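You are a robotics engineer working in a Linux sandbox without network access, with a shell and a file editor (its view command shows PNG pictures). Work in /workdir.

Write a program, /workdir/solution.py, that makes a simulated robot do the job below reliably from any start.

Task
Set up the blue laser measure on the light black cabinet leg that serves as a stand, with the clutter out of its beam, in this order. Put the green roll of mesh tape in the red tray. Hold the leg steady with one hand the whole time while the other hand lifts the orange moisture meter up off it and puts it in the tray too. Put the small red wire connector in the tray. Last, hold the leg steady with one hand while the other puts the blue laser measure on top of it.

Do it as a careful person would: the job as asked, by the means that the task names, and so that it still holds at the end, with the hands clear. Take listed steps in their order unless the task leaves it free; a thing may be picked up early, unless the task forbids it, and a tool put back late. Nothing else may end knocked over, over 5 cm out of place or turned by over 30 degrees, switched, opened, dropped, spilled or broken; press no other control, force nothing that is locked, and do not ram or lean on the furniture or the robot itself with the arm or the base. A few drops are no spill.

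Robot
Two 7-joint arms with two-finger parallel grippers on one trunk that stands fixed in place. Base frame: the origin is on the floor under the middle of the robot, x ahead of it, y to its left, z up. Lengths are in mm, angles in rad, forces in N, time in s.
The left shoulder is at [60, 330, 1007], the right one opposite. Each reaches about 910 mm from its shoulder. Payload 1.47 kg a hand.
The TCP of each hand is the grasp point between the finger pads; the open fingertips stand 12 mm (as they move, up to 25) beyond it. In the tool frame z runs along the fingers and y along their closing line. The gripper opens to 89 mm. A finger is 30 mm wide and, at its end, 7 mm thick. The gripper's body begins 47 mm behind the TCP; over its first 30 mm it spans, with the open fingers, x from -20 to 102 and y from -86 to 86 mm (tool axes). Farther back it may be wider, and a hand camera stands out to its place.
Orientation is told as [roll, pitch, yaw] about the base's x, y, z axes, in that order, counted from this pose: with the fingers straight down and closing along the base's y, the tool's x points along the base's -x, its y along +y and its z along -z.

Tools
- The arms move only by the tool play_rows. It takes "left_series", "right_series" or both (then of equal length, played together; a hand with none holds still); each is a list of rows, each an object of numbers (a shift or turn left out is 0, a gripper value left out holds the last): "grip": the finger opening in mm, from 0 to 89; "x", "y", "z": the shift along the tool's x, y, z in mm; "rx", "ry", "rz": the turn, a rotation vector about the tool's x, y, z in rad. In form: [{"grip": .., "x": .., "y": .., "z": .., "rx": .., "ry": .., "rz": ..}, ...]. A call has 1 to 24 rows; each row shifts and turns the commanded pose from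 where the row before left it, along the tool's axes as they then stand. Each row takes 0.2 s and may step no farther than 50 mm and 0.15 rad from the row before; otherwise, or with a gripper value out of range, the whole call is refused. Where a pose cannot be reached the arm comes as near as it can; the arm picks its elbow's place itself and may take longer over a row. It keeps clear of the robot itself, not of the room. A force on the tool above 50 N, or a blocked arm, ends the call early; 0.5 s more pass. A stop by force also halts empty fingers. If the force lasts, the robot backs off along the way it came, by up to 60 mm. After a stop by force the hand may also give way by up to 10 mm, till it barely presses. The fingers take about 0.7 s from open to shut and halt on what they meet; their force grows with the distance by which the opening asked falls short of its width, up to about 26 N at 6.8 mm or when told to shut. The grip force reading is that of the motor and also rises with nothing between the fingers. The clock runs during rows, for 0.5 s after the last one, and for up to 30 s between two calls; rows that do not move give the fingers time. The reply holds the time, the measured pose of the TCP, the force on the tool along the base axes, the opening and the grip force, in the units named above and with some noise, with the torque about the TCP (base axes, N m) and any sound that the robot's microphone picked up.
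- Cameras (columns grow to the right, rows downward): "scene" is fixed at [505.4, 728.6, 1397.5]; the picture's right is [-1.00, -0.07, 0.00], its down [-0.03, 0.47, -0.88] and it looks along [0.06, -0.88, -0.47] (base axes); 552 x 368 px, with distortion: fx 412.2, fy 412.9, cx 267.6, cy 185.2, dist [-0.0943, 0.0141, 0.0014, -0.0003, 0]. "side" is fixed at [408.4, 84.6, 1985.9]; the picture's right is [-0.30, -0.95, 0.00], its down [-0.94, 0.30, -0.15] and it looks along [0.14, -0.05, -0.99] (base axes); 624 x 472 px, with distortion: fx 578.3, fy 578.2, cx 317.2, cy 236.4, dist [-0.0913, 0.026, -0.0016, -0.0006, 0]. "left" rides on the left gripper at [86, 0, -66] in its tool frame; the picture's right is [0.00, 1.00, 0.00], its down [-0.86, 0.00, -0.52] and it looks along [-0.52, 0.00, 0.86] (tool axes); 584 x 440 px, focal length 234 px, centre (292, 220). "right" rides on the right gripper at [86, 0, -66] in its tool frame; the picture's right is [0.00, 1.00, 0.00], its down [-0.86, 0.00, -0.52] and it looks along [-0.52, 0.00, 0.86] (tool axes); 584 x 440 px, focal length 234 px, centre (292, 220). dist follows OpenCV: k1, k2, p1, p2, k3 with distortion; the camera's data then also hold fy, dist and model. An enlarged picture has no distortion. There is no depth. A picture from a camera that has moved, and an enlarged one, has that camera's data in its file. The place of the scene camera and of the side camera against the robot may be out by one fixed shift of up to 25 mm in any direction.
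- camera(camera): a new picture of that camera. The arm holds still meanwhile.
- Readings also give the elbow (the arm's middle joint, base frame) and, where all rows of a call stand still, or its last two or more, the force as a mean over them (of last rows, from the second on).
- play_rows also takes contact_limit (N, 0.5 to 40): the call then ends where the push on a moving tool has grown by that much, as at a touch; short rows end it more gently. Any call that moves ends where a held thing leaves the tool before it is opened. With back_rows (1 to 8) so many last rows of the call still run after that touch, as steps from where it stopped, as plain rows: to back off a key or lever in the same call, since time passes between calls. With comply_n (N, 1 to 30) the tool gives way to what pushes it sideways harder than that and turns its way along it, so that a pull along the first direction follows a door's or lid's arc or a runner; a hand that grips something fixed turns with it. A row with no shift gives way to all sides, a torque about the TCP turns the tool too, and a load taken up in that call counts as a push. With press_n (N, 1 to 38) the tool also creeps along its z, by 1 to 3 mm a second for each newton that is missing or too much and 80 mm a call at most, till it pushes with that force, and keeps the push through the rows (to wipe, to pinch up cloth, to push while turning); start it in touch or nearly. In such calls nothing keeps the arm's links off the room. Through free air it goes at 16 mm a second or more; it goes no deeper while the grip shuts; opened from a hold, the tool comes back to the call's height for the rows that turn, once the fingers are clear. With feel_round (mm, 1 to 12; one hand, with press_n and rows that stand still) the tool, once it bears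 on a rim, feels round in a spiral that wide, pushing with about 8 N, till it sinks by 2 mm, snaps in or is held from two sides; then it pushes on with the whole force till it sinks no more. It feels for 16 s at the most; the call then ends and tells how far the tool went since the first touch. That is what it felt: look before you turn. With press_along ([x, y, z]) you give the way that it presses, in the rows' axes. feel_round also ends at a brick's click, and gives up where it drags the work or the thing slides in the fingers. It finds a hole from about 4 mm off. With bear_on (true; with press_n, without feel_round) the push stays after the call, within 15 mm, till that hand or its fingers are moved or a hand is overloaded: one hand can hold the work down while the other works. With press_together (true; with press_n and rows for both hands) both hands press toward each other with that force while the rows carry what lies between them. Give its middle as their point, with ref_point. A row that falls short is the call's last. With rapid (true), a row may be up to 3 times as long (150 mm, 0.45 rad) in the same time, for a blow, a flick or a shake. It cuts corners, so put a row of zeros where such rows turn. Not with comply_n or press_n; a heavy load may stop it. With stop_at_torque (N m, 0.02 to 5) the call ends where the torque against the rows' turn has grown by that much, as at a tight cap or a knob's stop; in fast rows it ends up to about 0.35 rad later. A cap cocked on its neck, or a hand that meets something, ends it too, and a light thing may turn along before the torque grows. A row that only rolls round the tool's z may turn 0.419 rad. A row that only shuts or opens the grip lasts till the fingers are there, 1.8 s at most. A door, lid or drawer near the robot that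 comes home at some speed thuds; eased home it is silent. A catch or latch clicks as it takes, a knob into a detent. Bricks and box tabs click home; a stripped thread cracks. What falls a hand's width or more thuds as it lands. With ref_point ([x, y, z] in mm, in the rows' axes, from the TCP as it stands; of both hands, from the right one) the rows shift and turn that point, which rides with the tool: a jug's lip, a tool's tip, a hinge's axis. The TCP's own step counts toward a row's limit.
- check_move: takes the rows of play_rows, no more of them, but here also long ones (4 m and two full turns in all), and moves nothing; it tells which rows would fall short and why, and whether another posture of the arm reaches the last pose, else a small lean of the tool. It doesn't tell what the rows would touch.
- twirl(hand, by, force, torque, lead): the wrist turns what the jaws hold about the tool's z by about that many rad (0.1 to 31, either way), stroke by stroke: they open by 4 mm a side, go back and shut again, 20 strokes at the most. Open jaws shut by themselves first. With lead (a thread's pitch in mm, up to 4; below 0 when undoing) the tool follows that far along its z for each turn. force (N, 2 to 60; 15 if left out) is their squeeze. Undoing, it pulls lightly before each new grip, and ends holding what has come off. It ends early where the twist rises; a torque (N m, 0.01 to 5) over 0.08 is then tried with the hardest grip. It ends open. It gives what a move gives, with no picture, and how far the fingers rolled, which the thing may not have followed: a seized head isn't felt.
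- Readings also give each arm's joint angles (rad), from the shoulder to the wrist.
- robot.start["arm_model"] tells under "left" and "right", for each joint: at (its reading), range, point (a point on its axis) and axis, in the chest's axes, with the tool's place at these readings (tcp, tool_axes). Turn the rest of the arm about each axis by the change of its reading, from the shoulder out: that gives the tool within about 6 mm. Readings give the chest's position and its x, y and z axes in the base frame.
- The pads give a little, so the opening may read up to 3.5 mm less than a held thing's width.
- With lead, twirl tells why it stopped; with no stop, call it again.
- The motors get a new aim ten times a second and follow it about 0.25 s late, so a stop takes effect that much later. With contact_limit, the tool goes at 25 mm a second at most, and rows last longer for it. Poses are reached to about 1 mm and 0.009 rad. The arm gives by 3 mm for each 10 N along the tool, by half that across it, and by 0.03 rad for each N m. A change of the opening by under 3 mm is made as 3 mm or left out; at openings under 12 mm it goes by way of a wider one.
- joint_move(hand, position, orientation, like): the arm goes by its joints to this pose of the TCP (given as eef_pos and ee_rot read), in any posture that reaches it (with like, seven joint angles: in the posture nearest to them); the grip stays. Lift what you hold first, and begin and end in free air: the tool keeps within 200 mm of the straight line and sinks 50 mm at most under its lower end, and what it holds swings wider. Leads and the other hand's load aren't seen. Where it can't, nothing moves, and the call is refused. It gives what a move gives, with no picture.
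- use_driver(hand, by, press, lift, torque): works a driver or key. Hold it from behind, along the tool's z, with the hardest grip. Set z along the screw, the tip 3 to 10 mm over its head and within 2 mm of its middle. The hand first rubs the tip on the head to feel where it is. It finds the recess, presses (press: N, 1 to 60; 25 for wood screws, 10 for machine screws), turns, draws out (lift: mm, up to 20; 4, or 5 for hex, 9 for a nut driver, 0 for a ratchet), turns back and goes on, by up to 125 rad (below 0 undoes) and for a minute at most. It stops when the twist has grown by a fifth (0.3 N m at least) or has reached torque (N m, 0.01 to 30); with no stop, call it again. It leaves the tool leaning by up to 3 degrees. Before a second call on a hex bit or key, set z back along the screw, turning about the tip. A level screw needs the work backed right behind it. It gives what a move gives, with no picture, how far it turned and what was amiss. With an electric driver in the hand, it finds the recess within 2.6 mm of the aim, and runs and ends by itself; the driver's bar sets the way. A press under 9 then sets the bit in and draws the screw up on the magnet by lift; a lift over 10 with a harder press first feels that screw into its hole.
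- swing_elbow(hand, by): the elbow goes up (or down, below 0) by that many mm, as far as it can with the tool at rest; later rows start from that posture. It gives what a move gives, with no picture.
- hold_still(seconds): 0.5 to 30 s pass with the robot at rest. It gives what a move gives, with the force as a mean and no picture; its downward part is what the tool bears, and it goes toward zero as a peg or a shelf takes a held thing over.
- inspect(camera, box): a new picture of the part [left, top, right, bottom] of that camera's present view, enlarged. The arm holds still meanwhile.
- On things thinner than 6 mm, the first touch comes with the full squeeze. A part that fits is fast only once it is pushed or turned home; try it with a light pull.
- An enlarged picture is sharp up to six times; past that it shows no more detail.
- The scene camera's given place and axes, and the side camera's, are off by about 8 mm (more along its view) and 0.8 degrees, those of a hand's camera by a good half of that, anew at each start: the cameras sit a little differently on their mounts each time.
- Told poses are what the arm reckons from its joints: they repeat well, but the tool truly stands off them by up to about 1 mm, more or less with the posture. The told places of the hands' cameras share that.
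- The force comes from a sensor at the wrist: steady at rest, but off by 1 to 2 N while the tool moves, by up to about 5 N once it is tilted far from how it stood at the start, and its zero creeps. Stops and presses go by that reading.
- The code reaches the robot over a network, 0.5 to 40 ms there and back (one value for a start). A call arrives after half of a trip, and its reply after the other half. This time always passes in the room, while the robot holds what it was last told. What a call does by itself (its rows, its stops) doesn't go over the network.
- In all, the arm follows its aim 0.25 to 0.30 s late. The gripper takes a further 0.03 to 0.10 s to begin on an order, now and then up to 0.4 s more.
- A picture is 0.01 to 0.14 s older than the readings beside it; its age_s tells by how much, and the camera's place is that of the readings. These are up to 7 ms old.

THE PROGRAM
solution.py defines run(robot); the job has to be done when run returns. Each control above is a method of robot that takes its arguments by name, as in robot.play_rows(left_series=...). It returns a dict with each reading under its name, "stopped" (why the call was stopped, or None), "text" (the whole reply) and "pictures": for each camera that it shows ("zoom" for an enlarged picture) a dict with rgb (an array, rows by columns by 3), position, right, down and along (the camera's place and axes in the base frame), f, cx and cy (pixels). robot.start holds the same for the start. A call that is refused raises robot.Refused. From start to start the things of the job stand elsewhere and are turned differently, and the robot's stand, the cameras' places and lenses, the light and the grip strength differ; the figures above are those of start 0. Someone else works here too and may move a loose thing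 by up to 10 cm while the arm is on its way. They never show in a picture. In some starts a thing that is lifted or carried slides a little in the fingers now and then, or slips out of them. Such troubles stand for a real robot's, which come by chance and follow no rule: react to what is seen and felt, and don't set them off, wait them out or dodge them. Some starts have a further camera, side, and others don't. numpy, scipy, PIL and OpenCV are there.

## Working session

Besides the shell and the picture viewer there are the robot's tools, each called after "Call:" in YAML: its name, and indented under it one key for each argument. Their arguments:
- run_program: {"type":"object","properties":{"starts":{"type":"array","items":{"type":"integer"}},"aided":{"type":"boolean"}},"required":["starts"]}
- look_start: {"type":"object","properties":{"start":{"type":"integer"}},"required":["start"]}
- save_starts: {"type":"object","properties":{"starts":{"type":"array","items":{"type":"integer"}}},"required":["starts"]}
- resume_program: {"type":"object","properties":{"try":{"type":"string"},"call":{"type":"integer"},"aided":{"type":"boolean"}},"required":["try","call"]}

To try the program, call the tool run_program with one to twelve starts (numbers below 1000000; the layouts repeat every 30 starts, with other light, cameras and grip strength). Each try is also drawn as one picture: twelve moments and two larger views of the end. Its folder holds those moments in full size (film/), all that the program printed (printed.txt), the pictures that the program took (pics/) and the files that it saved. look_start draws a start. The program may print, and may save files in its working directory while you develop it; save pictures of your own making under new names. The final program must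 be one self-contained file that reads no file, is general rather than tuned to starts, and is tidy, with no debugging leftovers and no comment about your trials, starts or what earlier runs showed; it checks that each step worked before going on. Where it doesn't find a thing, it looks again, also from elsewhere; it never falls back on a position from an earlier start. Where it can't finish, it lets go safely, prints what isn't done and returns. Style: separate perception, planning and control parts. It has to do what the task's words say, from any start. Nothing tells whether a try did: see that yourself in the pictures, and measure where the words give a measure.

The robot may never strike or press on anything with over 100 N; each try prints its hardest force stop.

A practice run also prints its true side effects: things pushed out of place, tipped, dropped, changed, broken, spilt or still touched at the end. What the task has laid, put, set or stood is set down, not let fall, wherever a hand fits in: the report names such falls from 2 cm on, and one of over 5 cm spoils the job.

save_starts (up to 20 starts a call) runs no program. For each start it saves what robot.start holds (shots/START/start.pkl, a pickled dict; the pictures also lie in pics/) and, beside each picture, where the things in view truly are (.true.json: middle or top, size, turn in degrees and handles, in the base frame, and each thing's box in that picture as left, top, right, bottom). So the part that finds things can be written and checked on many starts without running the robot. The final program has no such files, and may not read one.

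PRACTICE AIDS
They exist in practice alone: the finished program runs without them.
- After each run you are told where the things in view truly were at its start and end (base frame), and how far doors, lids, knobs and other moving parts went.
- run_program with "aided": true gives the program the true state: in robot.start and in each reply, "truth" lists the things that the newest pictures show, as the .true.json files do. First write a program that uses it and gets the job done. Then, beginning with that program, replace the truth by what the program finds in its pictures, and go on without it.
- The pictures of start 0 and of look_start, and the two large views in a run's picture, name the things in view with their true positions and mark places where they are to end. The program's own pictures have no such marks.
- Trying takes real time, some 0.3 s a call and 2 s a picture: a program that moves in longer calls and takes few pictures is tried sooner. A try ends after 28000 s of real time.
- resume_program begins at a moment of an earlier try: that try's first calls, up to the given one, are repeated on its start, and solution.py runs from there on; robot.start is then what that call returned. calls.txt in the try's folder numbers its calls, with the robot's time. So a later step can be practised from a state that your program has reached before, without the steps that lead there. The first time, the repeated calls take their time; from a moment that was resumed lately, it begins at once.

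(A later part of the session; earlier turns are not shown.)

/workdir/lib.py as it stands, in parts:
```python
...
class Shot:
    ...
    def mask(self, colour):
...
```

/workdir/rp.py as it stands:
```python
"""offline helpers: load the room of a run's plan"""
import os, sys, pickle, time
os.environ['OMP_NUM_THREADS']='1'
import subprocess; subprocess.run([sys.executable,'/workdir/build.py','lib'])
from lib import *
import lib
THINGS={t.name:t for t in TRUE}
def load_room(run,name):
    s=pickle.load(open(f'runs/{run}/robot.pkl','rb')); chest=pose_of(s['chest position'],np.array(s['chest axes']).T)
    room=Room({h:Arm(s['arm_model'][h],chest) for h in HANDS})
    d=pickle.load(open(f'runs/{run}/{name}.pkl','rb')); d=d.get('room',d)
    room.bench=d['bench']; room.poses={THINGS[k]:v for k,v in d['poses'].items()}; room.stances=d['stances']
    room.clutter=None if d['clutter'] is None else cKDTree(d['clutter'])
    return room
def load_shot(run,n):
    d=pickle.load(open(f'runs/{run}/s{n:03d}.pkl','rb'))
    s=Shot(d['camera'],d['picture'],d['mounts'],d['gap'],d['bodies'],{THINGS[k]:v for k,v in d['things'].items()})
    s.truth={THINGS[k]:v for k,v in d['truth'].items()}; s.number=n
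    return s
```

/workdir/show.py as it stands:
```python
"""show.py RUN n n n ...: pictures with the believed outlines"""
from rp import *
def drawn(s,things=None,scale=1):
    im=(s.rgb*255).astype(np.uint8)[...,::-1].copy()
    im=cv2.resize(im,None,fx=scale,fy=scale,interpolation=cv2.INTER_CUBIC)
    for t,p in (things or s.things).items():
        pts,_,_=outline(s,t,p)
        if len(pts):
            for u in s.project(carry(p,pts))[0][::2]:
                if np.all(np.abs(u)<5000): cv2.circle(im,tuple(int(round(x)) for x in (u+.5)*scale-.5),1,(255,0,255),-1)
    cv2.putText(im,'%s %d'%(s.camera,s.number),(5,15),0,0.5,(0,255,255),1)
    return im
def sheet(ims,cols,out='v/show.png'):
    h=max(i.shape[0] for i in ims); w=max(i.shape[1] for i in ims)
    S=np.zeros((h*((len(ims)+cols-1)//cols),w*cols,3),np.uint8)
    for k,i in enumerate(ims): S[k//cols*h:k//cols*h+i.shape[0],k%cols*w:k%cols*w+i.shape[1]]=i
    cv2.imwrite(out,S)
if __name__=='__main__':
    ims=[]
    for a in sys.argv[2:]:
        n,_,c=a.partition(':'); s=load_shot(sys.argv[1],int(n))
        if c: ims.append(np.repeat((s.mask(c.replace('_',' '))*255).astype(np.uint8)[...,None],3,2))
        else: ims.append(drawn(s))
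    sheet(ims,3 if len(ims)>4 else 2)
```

Call:
run_program:
  starts: [0,1,3,4,5,6,7,8,9,10,11,12]
  aided: true

```text
start 0: the program ran to its end; ended at 423 s after 222 calls; force stops 0; side effects: trades wirenut is still touched; picture: runs/015_start0/film.png
truly, at the start (base frame, mm): mesh tape middle [691.0, -322.0, 915.0], turned -83.0 degrees; punch list tray top [529.0, -105.0, 894.0], turned -45.0 degrees; cabinet leg middle [706.0, 72.0, 940.0], turned -135.0 degrees; moisture meter middle [700.0, 67.0, 1004.0], turned -135.0 degrees; wire connector middle [601.0, 47.0, 903.0], turned 110.0 degrees; laser measure middle [735.0, 214.0, 905.0], turned -9.0 degrees; moisture meter power switch middle [741.0, 108.0, 1025.0], turned to -0.0 degrees (shut 0.0, open 50.0); punch list tray middle [529.0, -105.0, 920.0], turned -45.0 degrees
truly, at the end (base frame, mm): mesh tape middle [557.0, -140.0, 919.0], turned -87.0 degrees; punch list tray top [529.0, -105.0, 894.0], turned -45.0 degrees; cabinet leg middle [706.0, 73.0, 940.0], turned -134.0 degrees; moisture meter middle [474.0, -59.0, 908.0], turned -135.0 degrees; wire connector middle [581.0, 67.0, 915.0], turned -154.0 degrees; laser measure middle [735.0, 214.0, 905.0], turned -9.0 degrees; moisture meter power switch middle [515.0, -18.0, 929.0], turned to -0.0 degrees (shut 0.0, open 50.0); punch list tray middle [529.0, -105.0, 920.0], turned -45.0 degrees; laser measure power switch middle [688.0, 222.0, 927.0], turned to 0.0 degrees (shut 0.0, open 50.0); laser measure measure key middle [719.0, 216.0, 924.0], slid to -0.0 (shut 0.0, open 4.0); green cord middle [846.0, -77.0, 894.0]
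truly, parts that move: moisture meter power switch turns from 0 (shut) to 50 (open) degrees: -0 at the start, -0 to -0 on the way, -0 at the end; laser measure power switch turns from 0 (shut) to 50 (open) degrees: 0 at the start, 0 to 0 on the way, 0 at the end; laser measure measure key slides from 0 (shut) to 4 (open) mm: -0 at the start, -0 to -0 on the way, -0 at the end
Trying again to put the wire connector in the red tray: there is no way to set the wire connector down
Trying again to put the wire connector in the red tray: there is no way to set the wire connector down
Trying again to put the wire connector in the red tray: there is no way to set the wire connector down
Trying again to put the wire connector in the red tray: there is no way to set the wire connector down
Trying again to put the wire connector in the red tray: there is no way to set the wire connector down
Trying again to put the wire connector in the red tray: there is no way to set the wire connector down
Stopping: it went wrong too often
Not done: put the wire connector in the red tray
Not done: put the laser measure on the cabinet leg

start 1: the program crashed; ended at 296 s after 177 calls; force stops 0; side effects: leg is still touched; picture: runs/015_start1/film.png
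truly, at the start (base frame, mm): mesh tape middle [634.0, -329.0, 915.0], turned -119.0 degrees; punch list tray top [436.0, -82.0, 894.0], turned -45.0 degrees; cabinet leg middle [612.0, 95.0, 940.0], turned -135.0 degrees; moisture meter middle [607.0, 90.0, 1004.0], turned -135.0 degrees; wire connector middle [593.0, 20.0, 903.0], turned 94.0 degrees; laser measure middle [918.0, 336.0, 905.0], turned 121.0 degrees; punch list tray middle [436.0, -82.0, 920.0], turned -45.0 degrees; moisture meter power switch middle [648.0, 130.0, 1025.0], turned to -0.0 degrees (shut 0.0, open 50.0)
truly, at the end (base frame, mm): mesh tape middle [464.0, -117.0, 919.0], turned -116.0 degrees; cabinet leg middle [612.0, 95.0, 940.0], turned -135.0 degrees; moisture meter middle [393.0, -34.0, 908.0], turned -135.0 degrees; wire connector middle [465.0, -111.0, 907.0], turned 134.0 degrees; laser measure middle [889.0, 362.0, 905.0], turned 143.0 degrees; moisture meter power switch middle [434.0, 7.0, 929.0], turned to -0.0 degrees (shut 0.0, open 50.0); punch list tray middle [436.0, -82.0, 920.0], turned -45.0 degrees; green cord middle [811.0, -112.0, 894.0]; laser measure measure key middle [902.0, 352.0, 924.0], slid to -0.0 (shut 0.0, open 4.0); laser measure power switch middle [928.0, 333.0, 927.0], turned to 0.2 degrees (shut 0.0, open 50.0)
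truly, parts that move: moisture meter power switch turns from 0 (shut) to 50 (open) degrees: -0 at the start, -0 to -0 on the way, -0 at the end; laser measure power switch turns from 0 (shut) to 50 (open) degrees: 0 at the start, 0 to 0.2 on the way, 0.2 at the end; laser measure measure key slides from 0 (shut) to 4 (open) mm: -0 at the start, -0 to -0 on the way, -0 at the end
Trying again to put the mesh tape in the red tray: the mesh tape has moved
Trying again to put the laser measure on the cabinet leg: the cabinet leg is not where it was
Trying again to put the laser measure on the cabinet leg: the cabinet leg is not where it was
Trying again to put the laser measure on the cabinet leg: the laser measure slipped out of the fingers
Traceback (most recent call last):
  File "solution.py", line 2314, in run
    job.do()
    ~~~~~~^^
  File "solution.py", line 2306, in do
    self.accomplish(step)
    ~~~~~~~~~~~~~~~^^^^^^
  File "solution.py", line 2293, in accomplish
    if self.attempt(step):
       ~~~~~~~~~~~~^^^^^^
  File "solution.py", line 2241, in attempt
    plan = self.plan_step(step, room)
  File "solution.py", line 2220, in plan_step
    best = cheapest([best, planner(Workspace(room, hand), thing, targets)])
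                           ~~~~~~~^^^^^^^^^^^^^^^^^^^^^^^^^^^^^^^^^^^^^^^
  File "solution.py", line 1579, in plan_alone
    for option in plan_options(space, thing, targets, 14)), 2, 14)
                  ~~~~~~~~~~~~^^^^^^^^^^^^^^^^^^^^^^^^^^^
  File "solution.py", line 1550, in plan_options
    known[grasp.kind] = plan_releases(bare, thing, grasp.held, grasp.width, targets,
                        ~~~~~~~~~~~~~^^^^^^^^^^^^^^^^^^^^^^^^^^^^^^^^^^^^^^^^^^^^^^^
  File "solution.py", line 1438, in plan_releases
    ends = pitched(poses[index], poses[index] @ invert(held), pitch)
                   ~~~~~^^^^^^^
IndexError: index 0 is out of bounds for axis 0 with size 0

start 3: the program ran to its end; ended at 142 s after 72 calls; force stops 0; side effects: leg is still touched; moisture is still touched; picture: runs/015_start3/film.png
truly, at the start (base frame, mm): mesh tape middle [682.0, -296.0, 915.0], turned 103.0 degrees; punch list tray top [446.0, -44.0, 894.0], turned 147.0 degrees; cabinet leg middle [622.0, 156.0, 940.0], turned -135.0 degrees; moisture meter middle [616.0, 151.0, 1004.0], turned -135.0 degrees; wire connector middle [542.0, 91.0, 903.0], turned 169.0 degrees; laser measure middle [836.0, 328.0, 905.0], turned -74.0 degrees; moisture meter power switch middle [657.0, 192.0, 1025.0], turned to -0.0 degrees (shut 0.0, open 50.0); punch list tray middle [446.0, -44.0, 920.0], turned 147.0 degrees
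truly, at the end (base frame, mm): mesh tape middle [411.0, -16.0, 919.0], turned -179.0 degrees; punch list tray top [446.0, -44.0, 894.0], turned 147.0 degrees; cabinet leg middle [621.0, 156.0, 940.0], turned -135.0 degrees; moisture meter middle [593.0, 131.0, 1014.0], turned -135.0 degrees; wire connector middle [542.0, 91.0, 903.0], turned 169.0 degrees; laser measure middle [836.0, 328.0, 905.0], turned -74.0 degrees; moisture meter power switch middle [634.0, 173.0, 1033.0], turned to -0.0 degrees (shut 0.0, open 50.0); punch list tray middle [446.0, -44.0, 920.0], turned 147.0 degrees; laser measure measure key middle [832.0, 343.0, 924.0], slid to -0.0 (shut 0.0, open 4.0); green cord middle [811.0, -41.0, 894.0]; laser measure power switch middle [823.0, 374.0, 927.0], turned to 0.0 degrees (shut 0.0, open 50.0)
truly, parts that move: moisture meter power switch turns from 0 (shut) to 50 (open) degrees: -0 at the start, -0 to -0 on the way, -0 at the end; laser measure measure key slides from 0 (shut) to 4 (open) mm: -0 at the start, -0 to -0 on the way, -0 at the end; laser measure power switch turns from 0 (shut) to 50 (open) degrees: 0 at the start, 0 to 0 on the way, 0 at the end; bar clamp screw handle turns from 0 (shut) to 2160 (open) degrees: 0 at the start, 0 to 0 on the way, 0 at the end
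Trying again to put the moisture meter in the red tray: there is no way to set the moisture meter down
Trying again to put the moisture meter in the red tray: there is no way to set the moisture meter down
Trying again to put the moisture meter in the red tray: there is no way to set the moisture meter down
Trying again to put the moisture meter in the red tray: there is no way to set the moisture meter down
Trying again to put the moisture meter in the red tray: there is no way to set the moisture meter down
Trying again to put the moisture meter in the red tray: there is no way to set the moisture meter down
Stopping: it went wrong too often
Not done: put the moisture meter in the red tray
Not done: put the wire connector in the red tray
Not done: put the laser measure on the cabinet leg

start 4: the program ran to its end; ended at 358 s after 180 calls; force stops 0; side effects: none; picture: runs/015_start4/film.png
truly, at the start (base frame, mm): mesh tape middle [636.0, -308.0, 915.0], turned 47.0 degrees; punch list tray top [420.0, -202.0, 894.0], turned -40.0 degrees; cabinet leg middle [668.0, -32.0, 940.0], turned -135.0 degrees; moisture meter middle [663.0, -37.0, 1004.0], turned -135.0 degrees; wire connector middle [782.0, 4.0, 903.0], turned -91.0 degrees; laser measure middle [931.0, 97.0, 905.0], turned -131.0 degrees; punch list tray middle [420.0, -202.0, 920.0], turned -40.0 degrees; moisture meter power switch middle [704.0, 4.0, 1025.0], turned to -0.0 degrees (shut 0.0, open 50.0)
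truly, at the end (base frame, mm): mesh tape middle [382.0, -177.0, 919.0], turned -21.0 degrees; punch list tray top [420.0, -202.0, 894.0], turned -40.0 degrees; cabinet leg middle [669.0, -32.0, 940.0], turned -135.0 degrees; moisture meter middle [480.0, -255.0, 908.0], turned -138.0 degrees; wire connector middle [471.0, -192.0, 900.0], turned -67.0 degrees; laser measure middle [669.0, -31.0, 1005.0], turned 160.0 degrees; punch list tray middle [420.0, -202.0, 920.0], turned -40.0 degrees
truly, parts that move: moisture meter power switch turns from 0 (shut) to 50 (open) degrees: -0 at the start, -0 to -0 on the way, -0 at the end; laser measure measure key slides from 0 (shut) to 4 (open) mm: -0 at the start, -0 to -0 on the way, -0 at the end; laser measure power switch turns from 0 (shut) to 50 (open) degrees: 0 at the start, 0 to 0 on the way, -0 at the end
Trying again to put the moisture meter in the red tray: the wire connector has moved

start 5: the program ran to its end; ended at 140 s after 70 calls; force stops 0; side effects: leg is still touched; moisture is still touched; picture: runs/015_start5/film.png
truly, at the start (base frame, mm): mesh tape middle [750.0, -293.0, 915.0], turned 40.0 degrees; punch list tray top [454.0, -75.0, 894.0], turned -43.0 degrees; cabinet leg middle [699.0, 79.0, 940.0], turned -135.0 degrees; moisture meter middle [694.0, 73.0, 1004.0], turned -135.0 degrees; wire connector middle [637.0, -145.0, 903.0], turned 50.0 degrees; laser measure middle [723.0, 218.0, 905.0], turned -3.0 degrees; punch list tray middle [454.0, -75.0, 920.0], turned -43.0 degrees; moisture meter power switch middle [735.0, 114.0, 1025.0], turned to -0.0 degrees (shut 0.0, open 50.0)
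truly, at the end (base frame, mm): mesh tape middle [489.0, -102.0, 919.0], turned 34.0 degrees; cabinet leg middle [700.0, 79.0, 940.0], turned -135.0 degrees; moisture meter middle [669.0, 58.0, 1015.0], turned -135.0 degrees; wire connector middle [637.0, -145.0, 903.0], turned 50.0 degrees; laser measure middle [723.0, 218.0, 905.0], turned -3.0 degrees; moisture meter power switch middle [710.0, 99.0, 1036.0], turned to -0.0 degrees (shut 0.0, open 50.0); laser measure measure key middle [706.0, 219.0, 924.0], slid to -0.0 (shut 0.0, open 4.0); laser measure power switch middle [674.0, 220.0, 927.0], turned to 0.0 degrees (shut 0.0, open 50.0); green cord middle [846.0, -77.0, 894.0]; punch list tray middle [454.0, -75.0, 920.0], turned -43.0 degrees
truly, parts that move: moisture meter power switch turns from 0 (shut) to 50 (open) degrees: -0 at the start, -0 to -0 on the way, -0 at the end; laser measure power switch turns from 0 (shut) to 50 (open) degrees: 0 at the start, 0 to 0 on the way, 0 at the end; laser measure measure key slides from 0 (shut) to 4 (open) mm: -0 at the start, -0 to -0 on the way, -0 at the end
Trying again to put the moisture meter in the red tray: there is no way to set the moisture meter down
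Trying again to put the moisture meter in the red tray: there is no way to set the moisture meter down
Trying again to put the moisture meter in the red tray: there is no way to set the moisture meter down
Trying again to put the moisture meter in the red tray: there is no way to set the moisture meter down
Trying again to put the moisture meter in the red tray: there is no way to set the moisture meter down
Trying again to put the moisture meter in the red tray: there is no way to set the moisture meter down
Stopping: it went wrong too often
Not done: put the moisture meter in the red tray
Not done: put the wire connector in the red tray
Not done: put the laser measure on the cabinet leg

start 6: the program ran to its end; ended at 369 s after 211 calls; force stops 0; side effects: none; picture: runs/015_start6/film.png
truly, at the start (base frame, mm): mesh tape middle [639.0, -326.0, 915.0], turned -60.0 degrees; punch list tray top [441.0, -88.0, 894.0], turned -45.0 degrees; cabinet leg middle [618.0, 89.0, 940.0], turned -135.0 degrees; moisture meter middle [613.0, 84.0, 1004.0], turned -135.0 degrees; wire connector middle [651.0, -54.0, 903.0], turned 46.0 degrees; laser measure middle [783.0, 282.0, 905.0], turned -2.0 degrees; punch list tray middle [441.0, -88.0, 920.0], turned -45.0 degrees; moisture meter power switch middle [653.0, 125.0, 1025.0], turned to -0.0 degrees (shut 0.0, open 50.0)
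truly, at the end (base frame, mm): mesh tape middle [405.0, -59.0, 919.0], turned -64.0 degrees; punch list tray top [441.0, -88.0, 894.0], turned -45.0 degrees; cabinet leg middle [569.0, 34.0, 940.0], turned -135.0 degrees; moisture meter middle [497.0, -143.0, 908.0], turned 53.0 degrees; wire connector middle [393.0, -59.0, 907.0], turned 25.0 degrees; laser measure middle [569.0, 36.0, 1005.0], turned 40.0 degrees; moisture meter power switch middle [462.0, -189.0, 929.0], turned to -0.0 degrees (shut 0.0, open 50.0)
truly, parts that move: moisture meter power switch turns from 0 (shut) to 50 (open) degrees: -0 at the start, -0 to -0 on the way, -0 at the end; laser measure power switch turns from 0 (shut) to 50 (open) degrees: 0 at the start, 0 to 0 on the way, -0 at the end; laser measure measure key slides from 0 (shut) to 4 (open) mm: -0 at the start, -0 to -0 on the way, -0 at the end
Trying again to put the laser measure on the cabinet leg: the cabinet leg is not where it was
Trying again to put the laser measure on the cabinet leg: the cabinet leg is not where it was
Trying again to put the laser measure on the cabinet leg: the cabinet leg is not where it was

start 7: the program ran to its end; ended at 347 s after 196 calls; force stops 0; side effects: none; picture: runs/015_start7/film.png
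truly, at the start (base frame, mm): mesh tape middle [700.0, -366.0, 915.0], turned 177.0 degrees; punch list tray top [487.0, -134.0, 894.0], turned -45.0 degrees; cabinet leg middle [664.0, 43.0, 940.0], turned -135.0 degrees; moisture meter middle [659.0, 38.0, 1004.0], turned -135.0 degrees; wire connector middle [550.0, 6.0, 903.0], turned -112.0 degrees; laser measure middle [926.0, 299.0, 905.0], turned -76.0 degrees; moisture meter power switch middle [699.0, 79.0, 1025.0], turned to -0.0 degrees (shut 0.0, open 50.0)
truly, at the end (base frame, mm): mesh tape middle [458.0, -98.0, 919.0], turned -124.0 degrees; punch list tray top [487.0, -134.0, 894.0], turned -45.0 degrees; cabinet leg middle [665.0, 43.0, 940.0], turned -137.0 degrees; moisture meter middle [541.0, -188.0, 908.0], turned -143.0 degrees; wire connector middle [457.0, -85.0, 907.0], turned -147.0 degrees; laser measure middle [666.0, 43.0, 1005.0], turned 160.0 degrees
truly, parts that move: moisture meter power switch turns from 0 (shut) to 50 (open) degrees: -0 at the start, -0 to -0 on the way, -0 at the end; laser measure measure key slides from 0 (shut) to 4 (open) mm: -0 at the start, -0 to -0 on the way, -0 at the end; laser measure power switch turns from 0 (shut) to 50 (open) degrees: 0 at the start, 0 to 0 on the way, -0 at the end
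Trying again to put the moisture meter in the red tray: the cabinet leg is not where it was
Trying again to put the laser measure on the cabinet leg: the laser measure slipped out of the fingers

start 8: the program ran to its end; ended at 271 s after 149 calls; force stops 0; side effects: none; picture: runs/015_start8/film.png
truly, at the start (base frame, mm): mesh tape middle [670.0, -272.0, 915.0], turned -14.0 degrees; punch list tray top [499.0, -38.0, 894.0], turned -141.0 degrees; cabinet leg middle [648.0, 130.0, 940.0], turned -135.0 degrees; moisture meter middle [643.0, 124.0, 1004.0], turned -135.0 degrees; wire connector middle [732.0, 53.0, 903.0], turned 23.0 degrees; laser measure middle [894.0, 198.0, 905.0], turned -156.0 degrees; punch list tray middle [499.0, -38.0, 920.0], turned -141.0 degrees; moisture meter power switch middle [684.0, 165.0, 1025.0], turned to -0.0 degrees (shut 0.0, open 50.0)
truly, at the end (base frame, mm): mesh tape middle [467.0, -64.0, 919.0], turned -20.0 degrees; cabinet leg middle [648.0, 129.0, 940.0], turned -135.0 degrees; moisture meter middle [551.0, 13.0, 908.0], turned 129.0 degrees; wire connector middle [461.0, -68.0, 907.0], turned -59.0 degrees; laser measure middle [648.0, 128.0, 1005.0], turned -170.0 degrees
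truly, parts that move: moisture meter power switch turns from 0 (shut) to 50 (open) degrees: -0 at the start, -0 to -0 on the way, -0 at the end; laser measure measure key slides from 0 (shut) to 4 (open) mm: -0 at the start, -0 to -0 on the way, -0 at the end; laser measure power switch turns from 0 (shut) to 50 (open) degrees: 0 at the start, 0 to 0 on the way, -0 at the end

start 9: the program ran to its end; ended at 321 s after 184 calls; force stops 0; side effects: none; picture: runs/015_start9/film.png
truly, at the start (base frame, mm): mesh tape middle [666.0, -288.0, 915.0], turned -48.0 degrees; punch list tray top [443.0, -89.0, 894.0], turned -45.0 degrees; cabinet leg middle [619.0, 88.0, 940.0], turned -135.0 degrees; moisture meter middle [614.0, 83.0, 1004.0], turned -135.0 degrees; wire connector middle [571.0, -49.0, 903.0], turned -135.0 degrees; laser measure middle [875.0, 270.0, 905.0], turned -159.0 degrees; punch list tray middle [443.0, -89.0, 920.0], turned -45.0 degrees; moisture meter power switch middle [655.0, 123.0, 1025.0], turned to -0.0 degrees (shut 0.0, open 50.0)
truly, at the end (base frame, mm): mesh tape middle [478.0, -117.0, 919.0], turned -52.0 degrees; punch list tray top [443.0, -89.0, 894.0], turned -45.0 degrees; cabinet leg middle [621.0, 86.0, 940.0], turned -135.0 degrees; moisture meter middle [393.0, -41.0, 908.0], turned -135.0 degrees; wire connector middle [469.0, -107.0, 907.0], turned -28.0 degrees; laser measure middle [622.0, 87.0, 1005.0], turned 160.0 degrees
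truly, parts that move: moisture meter power switch turns from 0 (shut) to 50 (open) degrees: -0 at the start, -0 to -0 on the way, -0 at the end; laser measure measure key slides from 0 (shut) to 4 (open) mm: -0 at the start, -0 to -0 on the way, -0 at the end; laser measure power switch turns from 0 (shut) to 50 (open) degrees: 0 at the start, 0 to 0.1 on the way, 0 at the end
Trying again to put the laser measure on the cabinet leg: the laser measure slipped out of the fingers
Trying again to put the laser measure on the cabinet leg: the laser measure slipped out of the fingers

start 10: the program ran to its end; ended at 306 s after 180 calls; force stops 0; side effects: none; picture: runs/015_start10/film.png
truly, at the start (base frame, mm): mesh tape middle [677.0, -316.0, 915.0], turned -106.0 degrees; punch list tray top [513.0, -88.0, 894.0], turned -45.0 degrees; cabinet leg middle [689.0, 89.0, 940.0], turned -135.0 degrees; moisture meter middle [684.0, 83.0, 1004.0], turned -135.0 degrees; wire connector middle [670.0, -39.0, 903.0], turned 175.0 degrees; laser measure middle [899.0, 226.0, 905.0], turned -123.0 degrees; punch list tray middle [513.0, -88.0, 920.0], turned -45.0 degrees; moisture meter power switch middle [725.0, 124.0, 1025.0], turned to -0.0 degrees (shut 0.0, open 50.0)
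truly, at the end (base frame, mm): mesh tape middle [469.0, -54.0, 919.0], turned -93.0 degrees; punch list tray top [505.0, -82.0, 894.0], turned -45.0 degrees; cabinet leg middle [689.0, 88.0, 940.0], turned -136.0 degrees; moisture meter middle [550.0, -139.0, 908.0], turned -135.0 degrees; wire connector middle [452.0, -52.0, 907.0], turned 162.0 degrees; laser measure middle [690.0, 89.0, 1005.0], turned 150.0 degrees
truly, parts that move: moisture meter power switch turns from 0 (shut) to 50 (open) degrees: -0 at the start, -0 to -0 on the way, -0 at the end; laser measure measure key slides from 0 (shut) to 4 (open) mm: -0 at the start, -0 to -0 on the way, -0 at the end; laser measure power switch turns from 0 (shut) to 50 (open) degrees: 0 at the start, 0 to 0 on the way, -0 at the end
Trying again to put the laser measure on the cabinet leg: the laser measure has moved

start 11: the program ran to its end; ended at 146 s after 72 calls; force stops 0; side effects: leg is still touched; moisture is still touched; picture: runs/015_start11/film.png
truly, at the start (base frame, mm): mesh tape middle [626.0, -228.0, 915.0], turned -28.0 degrees; punch list tray top [401.0, -83.0, 894.0], turned -135.0 degrees; cabinet leg middle [670.0, 37.0, 940.0], turned -135.0 degrees; moisture meter middle [665.0, 32.0, 1004.0], turned -135.0 degrees; wire connector middle [613.0, 141.0, 903.0], turned 160.0 degrees; laser measure middle [832.0, 236.0, 905.0], turned -143.0 degrees; punch list tray middle [401.0, -83.0, 920.0], turned -135.0 degrees; moisture meter power switch middle [706.0, 72.0, 1025.0], turned to -0.0 degrees (shut 0.0, open 50.0)
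truly, at the end (base frame, mm): mesh tape middle [429.0, -48.0, 919.0], turned -27.0 degrees; cabinet leg middle [672.0, 36.0, 940.0], turned -135.0 degrees; moisture meter middle [641.0, 17.0, 1015.0], turned -135.0 degrees; wire connector middle [613.0, 141.0, 903.0], turned 160.0 degrees; laser measure middle [832.0, 236.0, 905.0], turned -143.0 degrees; moisture meter power switch middle [682.0, 58.0, 1036.0], turned to -0.0 degrees (shut 0.0, open 50.0); green cord middle [811.0, -112.0, 894.0]; laser measure measure key middle [845.0, 245.0, 924.0], slid to -0.0 (shut 0.0, open 4.0); punch list tray middle [401.0, -83.0, 920.0], turned -135.0 degrees; laser measure power switch middle [871.0, 265.0, 927.0], turned to 0.0 degrees (shut 0.0, open 50.0)
truly, parts that move: moisture meter power switch turns from 0 (shut) to 50 (open) degrees: -0 at the start, -0 to -0 on the way, -0 at the end; laser measure measure key slides from 0 (shut) to 4 (open) mm: -0 at the start, -0 to -0 on the way, -0 at the end; laser measure power switch turns from 0 (shut) to 50 (open) degrees: 0 at the start, 0 to 0 on the way, 0 at the end
Trying again to put the moisture meter in the red tray: there is no way to set the moisture meter down
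Trying again to put the moisture meter in the red tray: there is no way to set the moisture meter down
Trying again to put the moisture meter in the red tray: there is no way to set the moisture meter down
Trying again to put the moisture meter in the red tray: there is no way to set the moisture meter down
Trying again to put the moisture meter in the red tray: there is no way to set the moisture meter down
Trying again to put the moisture meter in the red tray: there is no way to set the moisture meter down
Stopping: it went wrong too often
Not done: put the moisture meter in the red tray
Not done: put the wire connector in the red tray
Not done: put the laser measure on the cabinet leg

start 12: the program ran to its end; ended at 285 s after 143 calls; force stops 0; side effects: none; picture: runs/015_start12/film.png
truly, at the start (base frame, mm): mesh tape middle [663.0, -235.0, 915.0], turned 117.0 degrees; punch list tray top [424.0, -52.0, 894.0], turned -48.0 degrees; cabinet leg middle [659.0, 119.0, 940.0], turned -135.0 degrees; moisture meter middle [654.0, 113.0, 1004.0], turned -135.0 degrees; wire connector middle [635.0, 204.0, 903.0], turned 111.0 degrees; laser measure middle [738.0, 236.0, 905.0], turned 173.0 degrees; punch list tray middle [424.0, -52.0, 920.0], turned -48.0 degrees; moisture meter power switch middle [695.0, 154.0, 1025.0], turned to -0.0 degrees (shut 0.0, open 50.0)
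truly, at the end (base frame, mm): mesh tape middle [390.0, -22.0, 919.0], turned 126.0 degrees; cabinet leg middle [659.0, 119.0, 940.0], turned -136.0 degrees; moisture meter middle [476.0, -112.0, 908.0], turned -146.0 degrees; wire connector middle [395.0, -13.0, 907.0], turned 174.0 degrees; laser measure middle [660.0, 120.0, 1005.0], turned 170.0 degrees
truly, parts that move: moisture meter power switch turns from 0 (shut) to 50 (open) degrees: -0 at the start, -0 to -0 on the way, -0 at the end; laser measure measure key slides from 0 (shut) to 4 (open) mm: -0 at the start, -0 to -0 on the way, -0 at the end; laser measure power switch turns from 0 (shut) to 50 (open) degrees: 0 at the start, 0 to 0 on the way, -0 at the end
```

```bash
cd /workdir; for s in 3 5 11; do echo == $s; sed -n '/===== moist/,$p' runs/015_start$s/trace.txt | grep -v "  fit \|  > " | cut -c1-150 | head -6; done; echo == 0;  sed -n '/===== wire/,$p' runs/015_start0/trace.txt | grep -v "  fit \|  > " | cut -c1-150 | head -6; for s in 1 6; do echo == $s; sed -n '/===== laser/,$p' runs/015_start$s/trace.txt | grep -v "  fit [tmc]\|  > " | cut -c1-150 | head -42; done
```

```text
== 3
 95.9|  32 ===== moisture meter
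 95.9|  47 PLAN 2 r 3.3(g1.2 t12 x46 o28|d1.2 sh0 cl3) hold 0.7 spare 35 slope 11
135.7|  48 gripped moisture meter 56.00 55
138.2|  48 in hand moisture meter 0.92 0.70 1 [ 3.5  0.4 -1.3] [-0.7 -2.2  0.7] s27 err [ 0.6  1.7 -1.8]
138.2|  48 SETBACK there is no way to set the moisture meter down
138.2|  48 in hand moisture meter 0.92 0.70 1 [ 0.  0. -0.] [-0.1 -0.  -0. ] s28 err [ 0.3  1.8 -2. ]
== 5
 96.4|  37 ===== moisture meter
 96.4|  48 PLAN 2 r 4.9(g1.4 t24 x49 o28|d2.0 sh0 cl1) hold 1.0 spare 21 slope 15
132.0|  49 gripped moisture meter 55.40 55
134.7|  49 in hand moisture meter 0.91 0.68 1 [-0.2  0.  -0.8] [ 0.4 -0.2  0.3] s27 err [-0.4 -0.7 -0.8]
134.7|  49 SETBACK there is no way to set the moisture meter down
134.7|  49 in hand moisture meter 0.91 0.68 1 [-0. -0.  0.] [0.2 0.  0.1] s28 err [-0.5 -0.6 -0.6]
== 11
 99.0|  52 ===== moisture meter
 99.0|  65 PLAN 2 r 5.2(g0.9 t24 x28 o28|d3.4 sh0 cl1) hold 0.6 spare 40 slope 11
138.1|  65 gripped moisture meter 54.70 55
140.6|  65 in hand moisture meter 0.96 0.66 1 [ 0.3 -0.  -0.9] [0.5 0.2 0.3] s28 err [ 0.8 -0.4 -0.9]
140.6|  66 SETBACK there is no way to set the moisture meter down
140.6|  66 in hand moisture meter 0.96 0.66 1 [-0. -0.  0.] [0.2 0.  0.1] s29 err [ 0.5  0.6 -1.3]
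== 0
162.0|  51 ===== wire connector
162.0|  66 PLAN 3 l 4.4(g0.6 t0 x15 o28|d3.8 sh10 cl5) None
188.3|  66 gripped wire connector 17.20 15
189.4|  67 SETBACK there is no way to set the wire connector down
189.4|  67 delivery 0.81 short 0 cl 3.48 [578.6  67.4 903. ]
197.3|  67 set down True [-0.3 -0.4 -0.4]
== 1
219.6|  57 ===== laser measure
219.6|  57       fit leg s42,s43 [613.1  95.  940. ] 0 up 1 sup 0.91 view 1.00 moved 0.92 err [ 1.1  0.  -0. ]
219.6|  58 PLAN 5 l 5.1(g3.5 t60 x51 o28|d0.6 sh0 cl16) hold 0.7 spare 19 slope 11
226.2|  58       spot measure r44 none
226.2|  58       fit leg r44 [613.4  93.5 940. ] 0 up 1 sup 0.72 view 1.00 moved 1.67 err [ 1.4 -1.5 -0. ]
228.6|  58       spot measure r45 none
228.6|  58       fit leg r45 [613.1  94.8 940. ] 0 up 1 sup 0.38 view 1.00 moved 0.82 err [ 1.1 -0.2 -0. ]
228.6|  59       spot leg r45 none
228.6|  59 SETBACK the cabinet leg is not where it was
228.6|  59       spot measure s46,s47 [921.3 344.3 905. ] 128 up 1 sup 0.60 view 1.00 moved 4.17 err [ 3.3  8.3 -0. ]
237.2|  59       spot measure l48 [917.9 336.1 905. ] 121 up 1 sup 0.99 view 1.00 moved 8.87 err [-0.1  0.1 -0. ]
239.8|  59       fit leg s49,s50 [613.1  95.  940. ] 0 up 1 sup 0.91 view 1.00 moved 0.87 err [ 1.1  0.  -0. ]
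239.8|  60 PLAN 6 l 5.2(g3.5 t60 x51 o28|d0.7 sh0 cl16) hold 0.7 spare 19 slope 11
246.7|  60       spot measure r51 none
246.7|  60       fit leg r51 [613.4  94.  940. ] 0 up 1 sup 0.79 view 1.00 moved 1.39 err [ 1.4 -1.  -0. ]
249.1|  61       spot measure r52 none
249.1|  61       fit leg r52 [612.4  96.8 940. ] 0 up 1 sup 0.35 view 1.00 moved 2.04 err [ 0.4  1.8 -0. ]
249.1|  61       spot leg r52 none
249.1|  61 SETBACK the cabinet leg is not where it was
249.1|  61       spot measure s53,s54 [919.1 342.7 905. ] 124 up 1 sup 0.63 view 1.00 moved 6.64 err [ 1.1  6.7 -0. ]
257.7|  61       spot measure l55 [917.3 334.8 905. ] 122 up 1 sup 0.98 view 1.00 moved 8.09 err [-0.7 -1.2 -0. ]
260.3|  61       fit leg s56,s57 [613.2  95.  940. ] 0 up 1 sup 0.91 view 1.00 moved 0.94 err [ 1.2  0.  -0. ]
260.3|  62 PLAN 7 l 5.1(g3.4 t60 x51 o28|d0.6 sh0 cl16) hold 0.7 spare 19 slope 11
267.2|  63       spot measure r58 none
267.2|  63       fit leg r58 [613.4  94.1 940. ] 0 up 1 sup 0.79 view 1.00 moved 1.32 err [ 1.4 -0.9 -0. ]
269.6|  63       spot measure r59 none
269.6|  63       fit leg r59 [612.9  95.  940. ] 0 up 1 sup 0.42 view 1.00 moved 0.68 err [ 0.9  0.  -0. ]
272.0|  63       fit leg r60 [612.4  96.2 940. ] -0 up 1 sup 0.46 view 1.00 moved 1.45 err [ 0.4  1.2 -0. ]
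286.2|  63 gripped laser measure 58.80 55
287.4|  63 in hand laser measure 0.79 0.85 1 [-7.1  3.6 -7.3] [-4.6 -3.6  2.7] s64 err [ 2.3 -2.5 -1.6]
287.4|  63 delivery 1.07 short 0 cl 17.02 [ 612.4   96.2 1005. ]
290.2|  63 SETBACK the laser measure slipped out of the fingers
293.6|  63       spot measure l65 [889.3 361.3 905. ] 143 up -1 sup 0.94 view 1.00 moved 21.17 err [ 0.3 -0.7 -0. ]
296.1|  63       fit leg s66,s67 [613.2  95.2 940. ] -0 up 1 sup 0.97 view 0.59 moved 1.31 err [ 1.2  0.2 -0. ]
== 6
218.8|  78 ===== laser measure
218.8|  78       fit leg s38,s39 [618.   88.8 940. ] 0 up 1 sup 0.93 view 1.00 moved 1.37 err [ 1.   0.8 -0. ]
218.8|  80 PLAN 4 l 2.3(g1.0 t24 x45 o28|d0.3 sh0 cl16) hold 0.7 spare 21 slope 11
228.0|  80       spot measure r40 none
228.0|  80       fit leg r40 [617.9  90.3 940. ] 0 up 1 sup 0.01 view 1.00 moved 1.59 err [48.9 56.3 -0. ]
228.0|  81       spot leg r40 none
228.0|  81 SETBACK the cabinet leg is not where it was
228.0|  81       spot measure s41,s42 [785.9 283.8 905. ] -2 up 1 sup 0.82 view 1.00 moved 0.04 err [ 2.9  1.8 -0. ]
237.5|  81       spot measure l43 [783.1 281.1 905. ] -2 up 1 sup 0.99 view 1.00 moved 3.87 err [ 0.1 -0.9 -0. ]
237.5|  81       fit leg l43 [616.8  89.1 940. ] 0 up 1 sup 0.02 view 0.41 moved 0.16 err [47.8 55.1 -0. ]
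239.6|  81       fit leg s44,s45 [616.3  89.4 940. ] 0 up 1 sup 0.07 view 1.00 moved 0.44 err [47.3 55.4 -0. ]
239.6|  82       spot leg s44,s45 [568.9  34.  940. ] -0 up 1 sup 0.93 view 1.00 moved 73.04 err [-0.1  0.   0. ]
239.6|  83 PLAN 5 l 3.2(g0.9 t34 x34 o28|d1.0 sh0 cl7) hold 0.6 spare 16 slope 11
250.0|  84       fit leg r46 [568.4  34.1 940. ] 0 up 1 sup 0.71 view 1.00 moved 0.48 err [-0.6  0.1 -0. ]
252.4|  84       fit leg r47 [568.1  34.6 940. ] 0 up 1 sup 0.63 view 0.84 moved 0.63 err [-0.9  0.6 -0. ]
254.8|  84       fit leg r48 [568.3  34.4 940. ] 0 up 1 sup 0.34 view 1.00 moved 0.27 err [-0.7  0.4 -0. ]
254.8|  84       spot leg r48 none
254.8|  84 SETBACK the cabinet leg is not where it was
268.9|  84       spot measure l49 [783.  280.7 905. ] -2 up 1 sup 0.97 view 1.00 moved 0.46 err [-0.  -1.3 -0. ]
271.8|  84       fit leg s50,s51 [569.2  34.5 940. ] 0 up 1 sup 0.91 view 1.00 moved 1.18 err [ 0.2  0.5 -0. ]
271.8|  86 PLAN 6 l 3.2(g0.9 t34 x34 o28|d1.0 sh0 cl7) hold 0.6 spare 16 slope 11
281.3|  86       fit leg r52 [568.2  34.1 940. ] 0 up 1 sup 0.79 view 1.00 moved 0.51 err [-0.8  0.1 -0. ]
283.7|  86       fit leg r53 [568.1  34.6 940. ] 0 up 1 sup 0.65 view 0.83 moved 0.45 err [-0.9  0.6 -0. ]
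286.1|  86       fit leg r54 [568.4  34.1 940. ] 0 up 1 sup 0.36 view 1.00 moved 0.57 err [-0.6  0.1 -0. ]
286.1|  86       spot leg r54 none
286.1|  86 SETBACK the cabinet leg is not where it was
300.2|  87       spot measure l55 [783.1 281.3 905. ] -2 up 1 sup 0.99 view 1.00 moved 0.63 err [ 0.1 -0.7 -0. ]
303.1|  87       fit leg s56,s57 [569.2  34.4 940. ] 0 up 1 sup 0.93 view 1.00 moved 1.12 err [ 0.2  0.4 -0. ]
303.1|  88 PLAN 7 l 3.2(g0.9 t34 x34 o28|d1.0 sh0 cl7) hold 0.6 spare 16 slope 11
313.2|  88       fit leg r58 [568.4  34.2 940. ] 0 up 1 sup 0.73 view 1.00 moved 0.49 err [-0.6  0.2 -0. ]
315.6|  88       fit leg r59 [568.   34.8 940. ] 0 up 1 sup 0.65 view 0.86 moved 0.74 err [-1.   0.8 -0. ]
318.0|  89       fit leg r60 [568.   34.7 940. ] 0 up 1 sup 0.56 view 1.00 moved 0.08 err [-1.   0.7 -0. ]
323.7|  89       fit leg l61 [567.3  32.1 940. ] 0 up 1 sup 1.00 view 0.47 moved 2.68 err [-1.7 -0.9 -0. ]
332.1|  89 gripped laser measure 54.70 55
333.3|  89 in hand laser measure 0.94 0.96 1 [-0.  -0.1 -1.1] [0.  0.2 0.2] s64 err [-0.8 -0.4 -1.1]
333.3|  89 delivery 0.93 short 0 cl 7.55 [ 568.    34.7 1005. ]
341.3|  89 in hand laser measure 0.92 0.76 1 [-0.1  0.1 -0.2] [-0.1  0.  -0. ] s65 err [-1.3 -1.1 -0.6]
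345.0|  89 set down True [ 0.3  0.1 -1.3]
360.4|  89       fit leg r67 [569.1  33.5 940. ] 0 up 1 sup 0.71 view 0.76 moved 1.67 err [ 0.1 -0.5 -0. ]
360.4|  89       spot measure r67 none
```

```bash
cd /workdir && cat > show2.py <<'EOF'
"""show2.py RUNPREFIX start:n[:mask] ..."""
from show import *
ims=[]
for a in sys.argv[2:]:
    st,n,*c=a.split(':'); s=load_shot(f'{sys.argv[1]}_start{st}',int(n))
    im=np.repeat((s.mask(c[0].replace('_',' '))*255).astype(np.uint8)[...,None],3,2) if c else drawn(s)
    cv2.putText(im,'start '+st,(120,15),0,0.5,(0,255,255),1); ims.append(im)
sheet(ims,3 if len(ims)>4 else 2)
EOF
python show2.py 015 1:44 1:45 6:48 6:40 1:62 1:63 1:64 1:65 6:67; for s in 7 9 10; do echo == $s; sed -n '/===== laser/,$p' runs/015_start$s/trace.txt | grep -v "  fit \|  > \|spot.*none" | cut -c1-150 | head -22; done
```

```text
== 7
229.1|  70 ===== laser measure
229.1|  70 PLAN 5 none
229.1|  75 PLAN 6 drag left [-212.1    0. ] 4.68
259.9|  75       spot measure l48 [728.4 291.2 905. ] -95 up 1 sup 0.85 view 1.00 moved 15.75 err [ 0.4  0.2 -0. ]
262.1|  79 PLAN 7 l 3.9(g0.9 t24 x34 o28|d0.6 sh0 cl9) hold 0.8 spare 8 slope 15
293.6|  79 gripped laser measure 54.90 55
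294.7|  80 in hand laser measure 0.99 0.77 1 [ 0.5  0.  -0.9] [0.4 0.2 0.2] s57 err [ 0.6 -0.1  0.1]
294.7|  80 delivery 0.61 short 0 cl 9.31 [ 664.9   43.2 1005. ]
296.3|  80 SETBACK the laser measure slipped out of the fingers
300.3|  80       spot measure l58 [722.2 294.5 905. ] -96 up 1 sup 0.87 view 1.00 moved 21.43 err [ 0.2  0.5 -0. ]
302.4|  81 PLAN 8 l 1.4(g0.7 t24 x22 o28|d0.6 sh0 cl14) None
316.5|  81 gripped laser measure 55.10 55
317.6|  81 in hand laser measure 0.99 0.78 1 [-0.4 -0.  -0.5] [ 0.3 -0.1  0. ] s64 err [ 0.3 -0.8  0.5]
317.6|  81 delivery 0.62 short 0 cl 14.27 [ 664.9   43.2 1005. ]
325.0|  81 in hand laser measure 0.99 0.67 1 [ 0.1 -0.  -3.2] [ 0.1 -2.3  0.2] s65 err [-0.1 -0.1  0.1]
329.0|  81 set down True [ 0.3  0.1 -0.5]
== 9
222.1|  68 ===== laser measure
222.1|  70 PLAN 4 l 2.4(g1.1 t34 x45 o28|d0.4 sh0 cl16) hold 0.7 spare 21 slope 11
248.5|  70 gripped laser measure 55.20 55
249.6|  70 in hand laser measure 0.93 0.82 1 [ 1.   0.3 -0.9] [-0.2 -0.9  0.4] s46 err [ 0.  -0.6 -0.4]
249.6|  70 delivery 0.40 short 0 cl 14.44 [ 620.3   88.  1005. ]
251.5|  70 SETBACK the laser measure slipped out of the fingers
254.4|  70       spot measure l47 [865.  266.2 905. ] -156 up 1 sup 0.90 view 1.00 moved 8.84 err [ 0.   0.2 -0. ]
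256.9|  71 PLAN 5 l 1.2(g0.7 t34 x15 o28|d0.5 sh0 cl13) None
269.0|  71 gripped laser measure 55.20 55
270.2|  71 in hand laser measure 0.97 0.62 1 [ 0.2  0.1 -0.5] [0.2 0.3 0.4] s53 err [ 0.1 -0.6 -0.3]
270.2|  71 delivery 0.49 short 0 cl 12.70 [ 620.3   88.  1005. ]
274.6|  71 SETBACK the laser measure slipped out of the fingers
277.6|  71       spot measure l54 [725.5 178.2 905. ] -172 up 1 sup 0.79 view 1.00 moved 4.06 err [ 0.5  0.2 -0. ]
279.9|  72 PLAN 6 l 0.9(g0.5 t12 x13 o28|d0.4 sh0 cl14) None
291.6|  72 gripped laser measure 54.80 55
292.7|  72 in hand laser measure 0.97 0.88 1 [ 0.5  0.2 -0.2] [ 0.2 -0.3  0. ] s60 err [-1.  -0.1 -0.4]
292.7|  72 delivery 0.37 short 0 cl 10.32 [ 620.3   88.  1005. ]
298.3|  72 in hand laser measure 0.94 0.78 1 [-0.  -0.1  0.1] [ 0.4 -0.2  0.2] s61 err [-0.5 -0.2 -0.3]
302.1|  72 set down True [ 0.4 -0.7 -0.2]
== 10
197.9|  41 ===== laser measure
197.9|  41 PLAN 4 none
197.9|  46 PLAN 5 drag left [-148.5   21.2] 4.50
225.9|  46       spot measure l43 [752.8 245.9 905. ] -127 up 1 sup 0.72 view 1.00 moved 2.64 err [-1.2 -0.1 -0. ]
228.1|  49 PLAN 6 l 3.3(g1.0 t34 x34 o28|d0.4 sh0 cl16) hold 0.7 spare 11 slope 15
248.6|  49       spot measure l49 [702.9 245.  905. ] -133 up 1 sup 0.70 view 0.91 moved 49.93 err [-0.1  0.  -0. ]
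248.6|  49 SETBACK the laser measure has moved
253.0|  50       spot measure l50 [702.2 245.5 905. ] -133 up 1 sup 0.71 view 1.00 moved 0.82 err [-0.8  0.5 -0. ]
255.2|  50 PLAN 7 l 1.2(g0.6 t12 x20 o28|d0.7 sh0 cl9) None
267.0|  50 gripped laser measure 54.80 55
268.1|  51 in hand laser measure 0.98 0.80 1 [ 0.5  0.1 -1.3] [ 1.  -0.3  0.2] s56 err [-0.6 -0.8 -1. ]
268.1|  51 delivery 0.65 short 0 cl 10.16 [ 688.2   89.4 1005. ]
275.4|  51 in hand laser measure 0.98 0.70 1 [ 0.3  0.1 -0.2] [-0.7 -0.4 -0.2] s57 err [-0.9  0.6 -0.7]
275.4|  51       spot meter l57 [ 540.7 -146.4  904. ] 45 up -1 sup 0.57 view 1.00 moved 21.45 err [-14.6 -11.7  -4. ]
275.4|  51 delivery 0.48 short 0 cl 10.15 [ 688.2   89.4 1005. ]
279.7|  51 in hand laser measure 0.96 0.70 1 [-0.  0. -0.] [-0.1  0.1 -0. ] s58 err [-1.1  0.7 -0.3]
285.6|  51 set down True [ 0.2 -0.5 -0.9]
```

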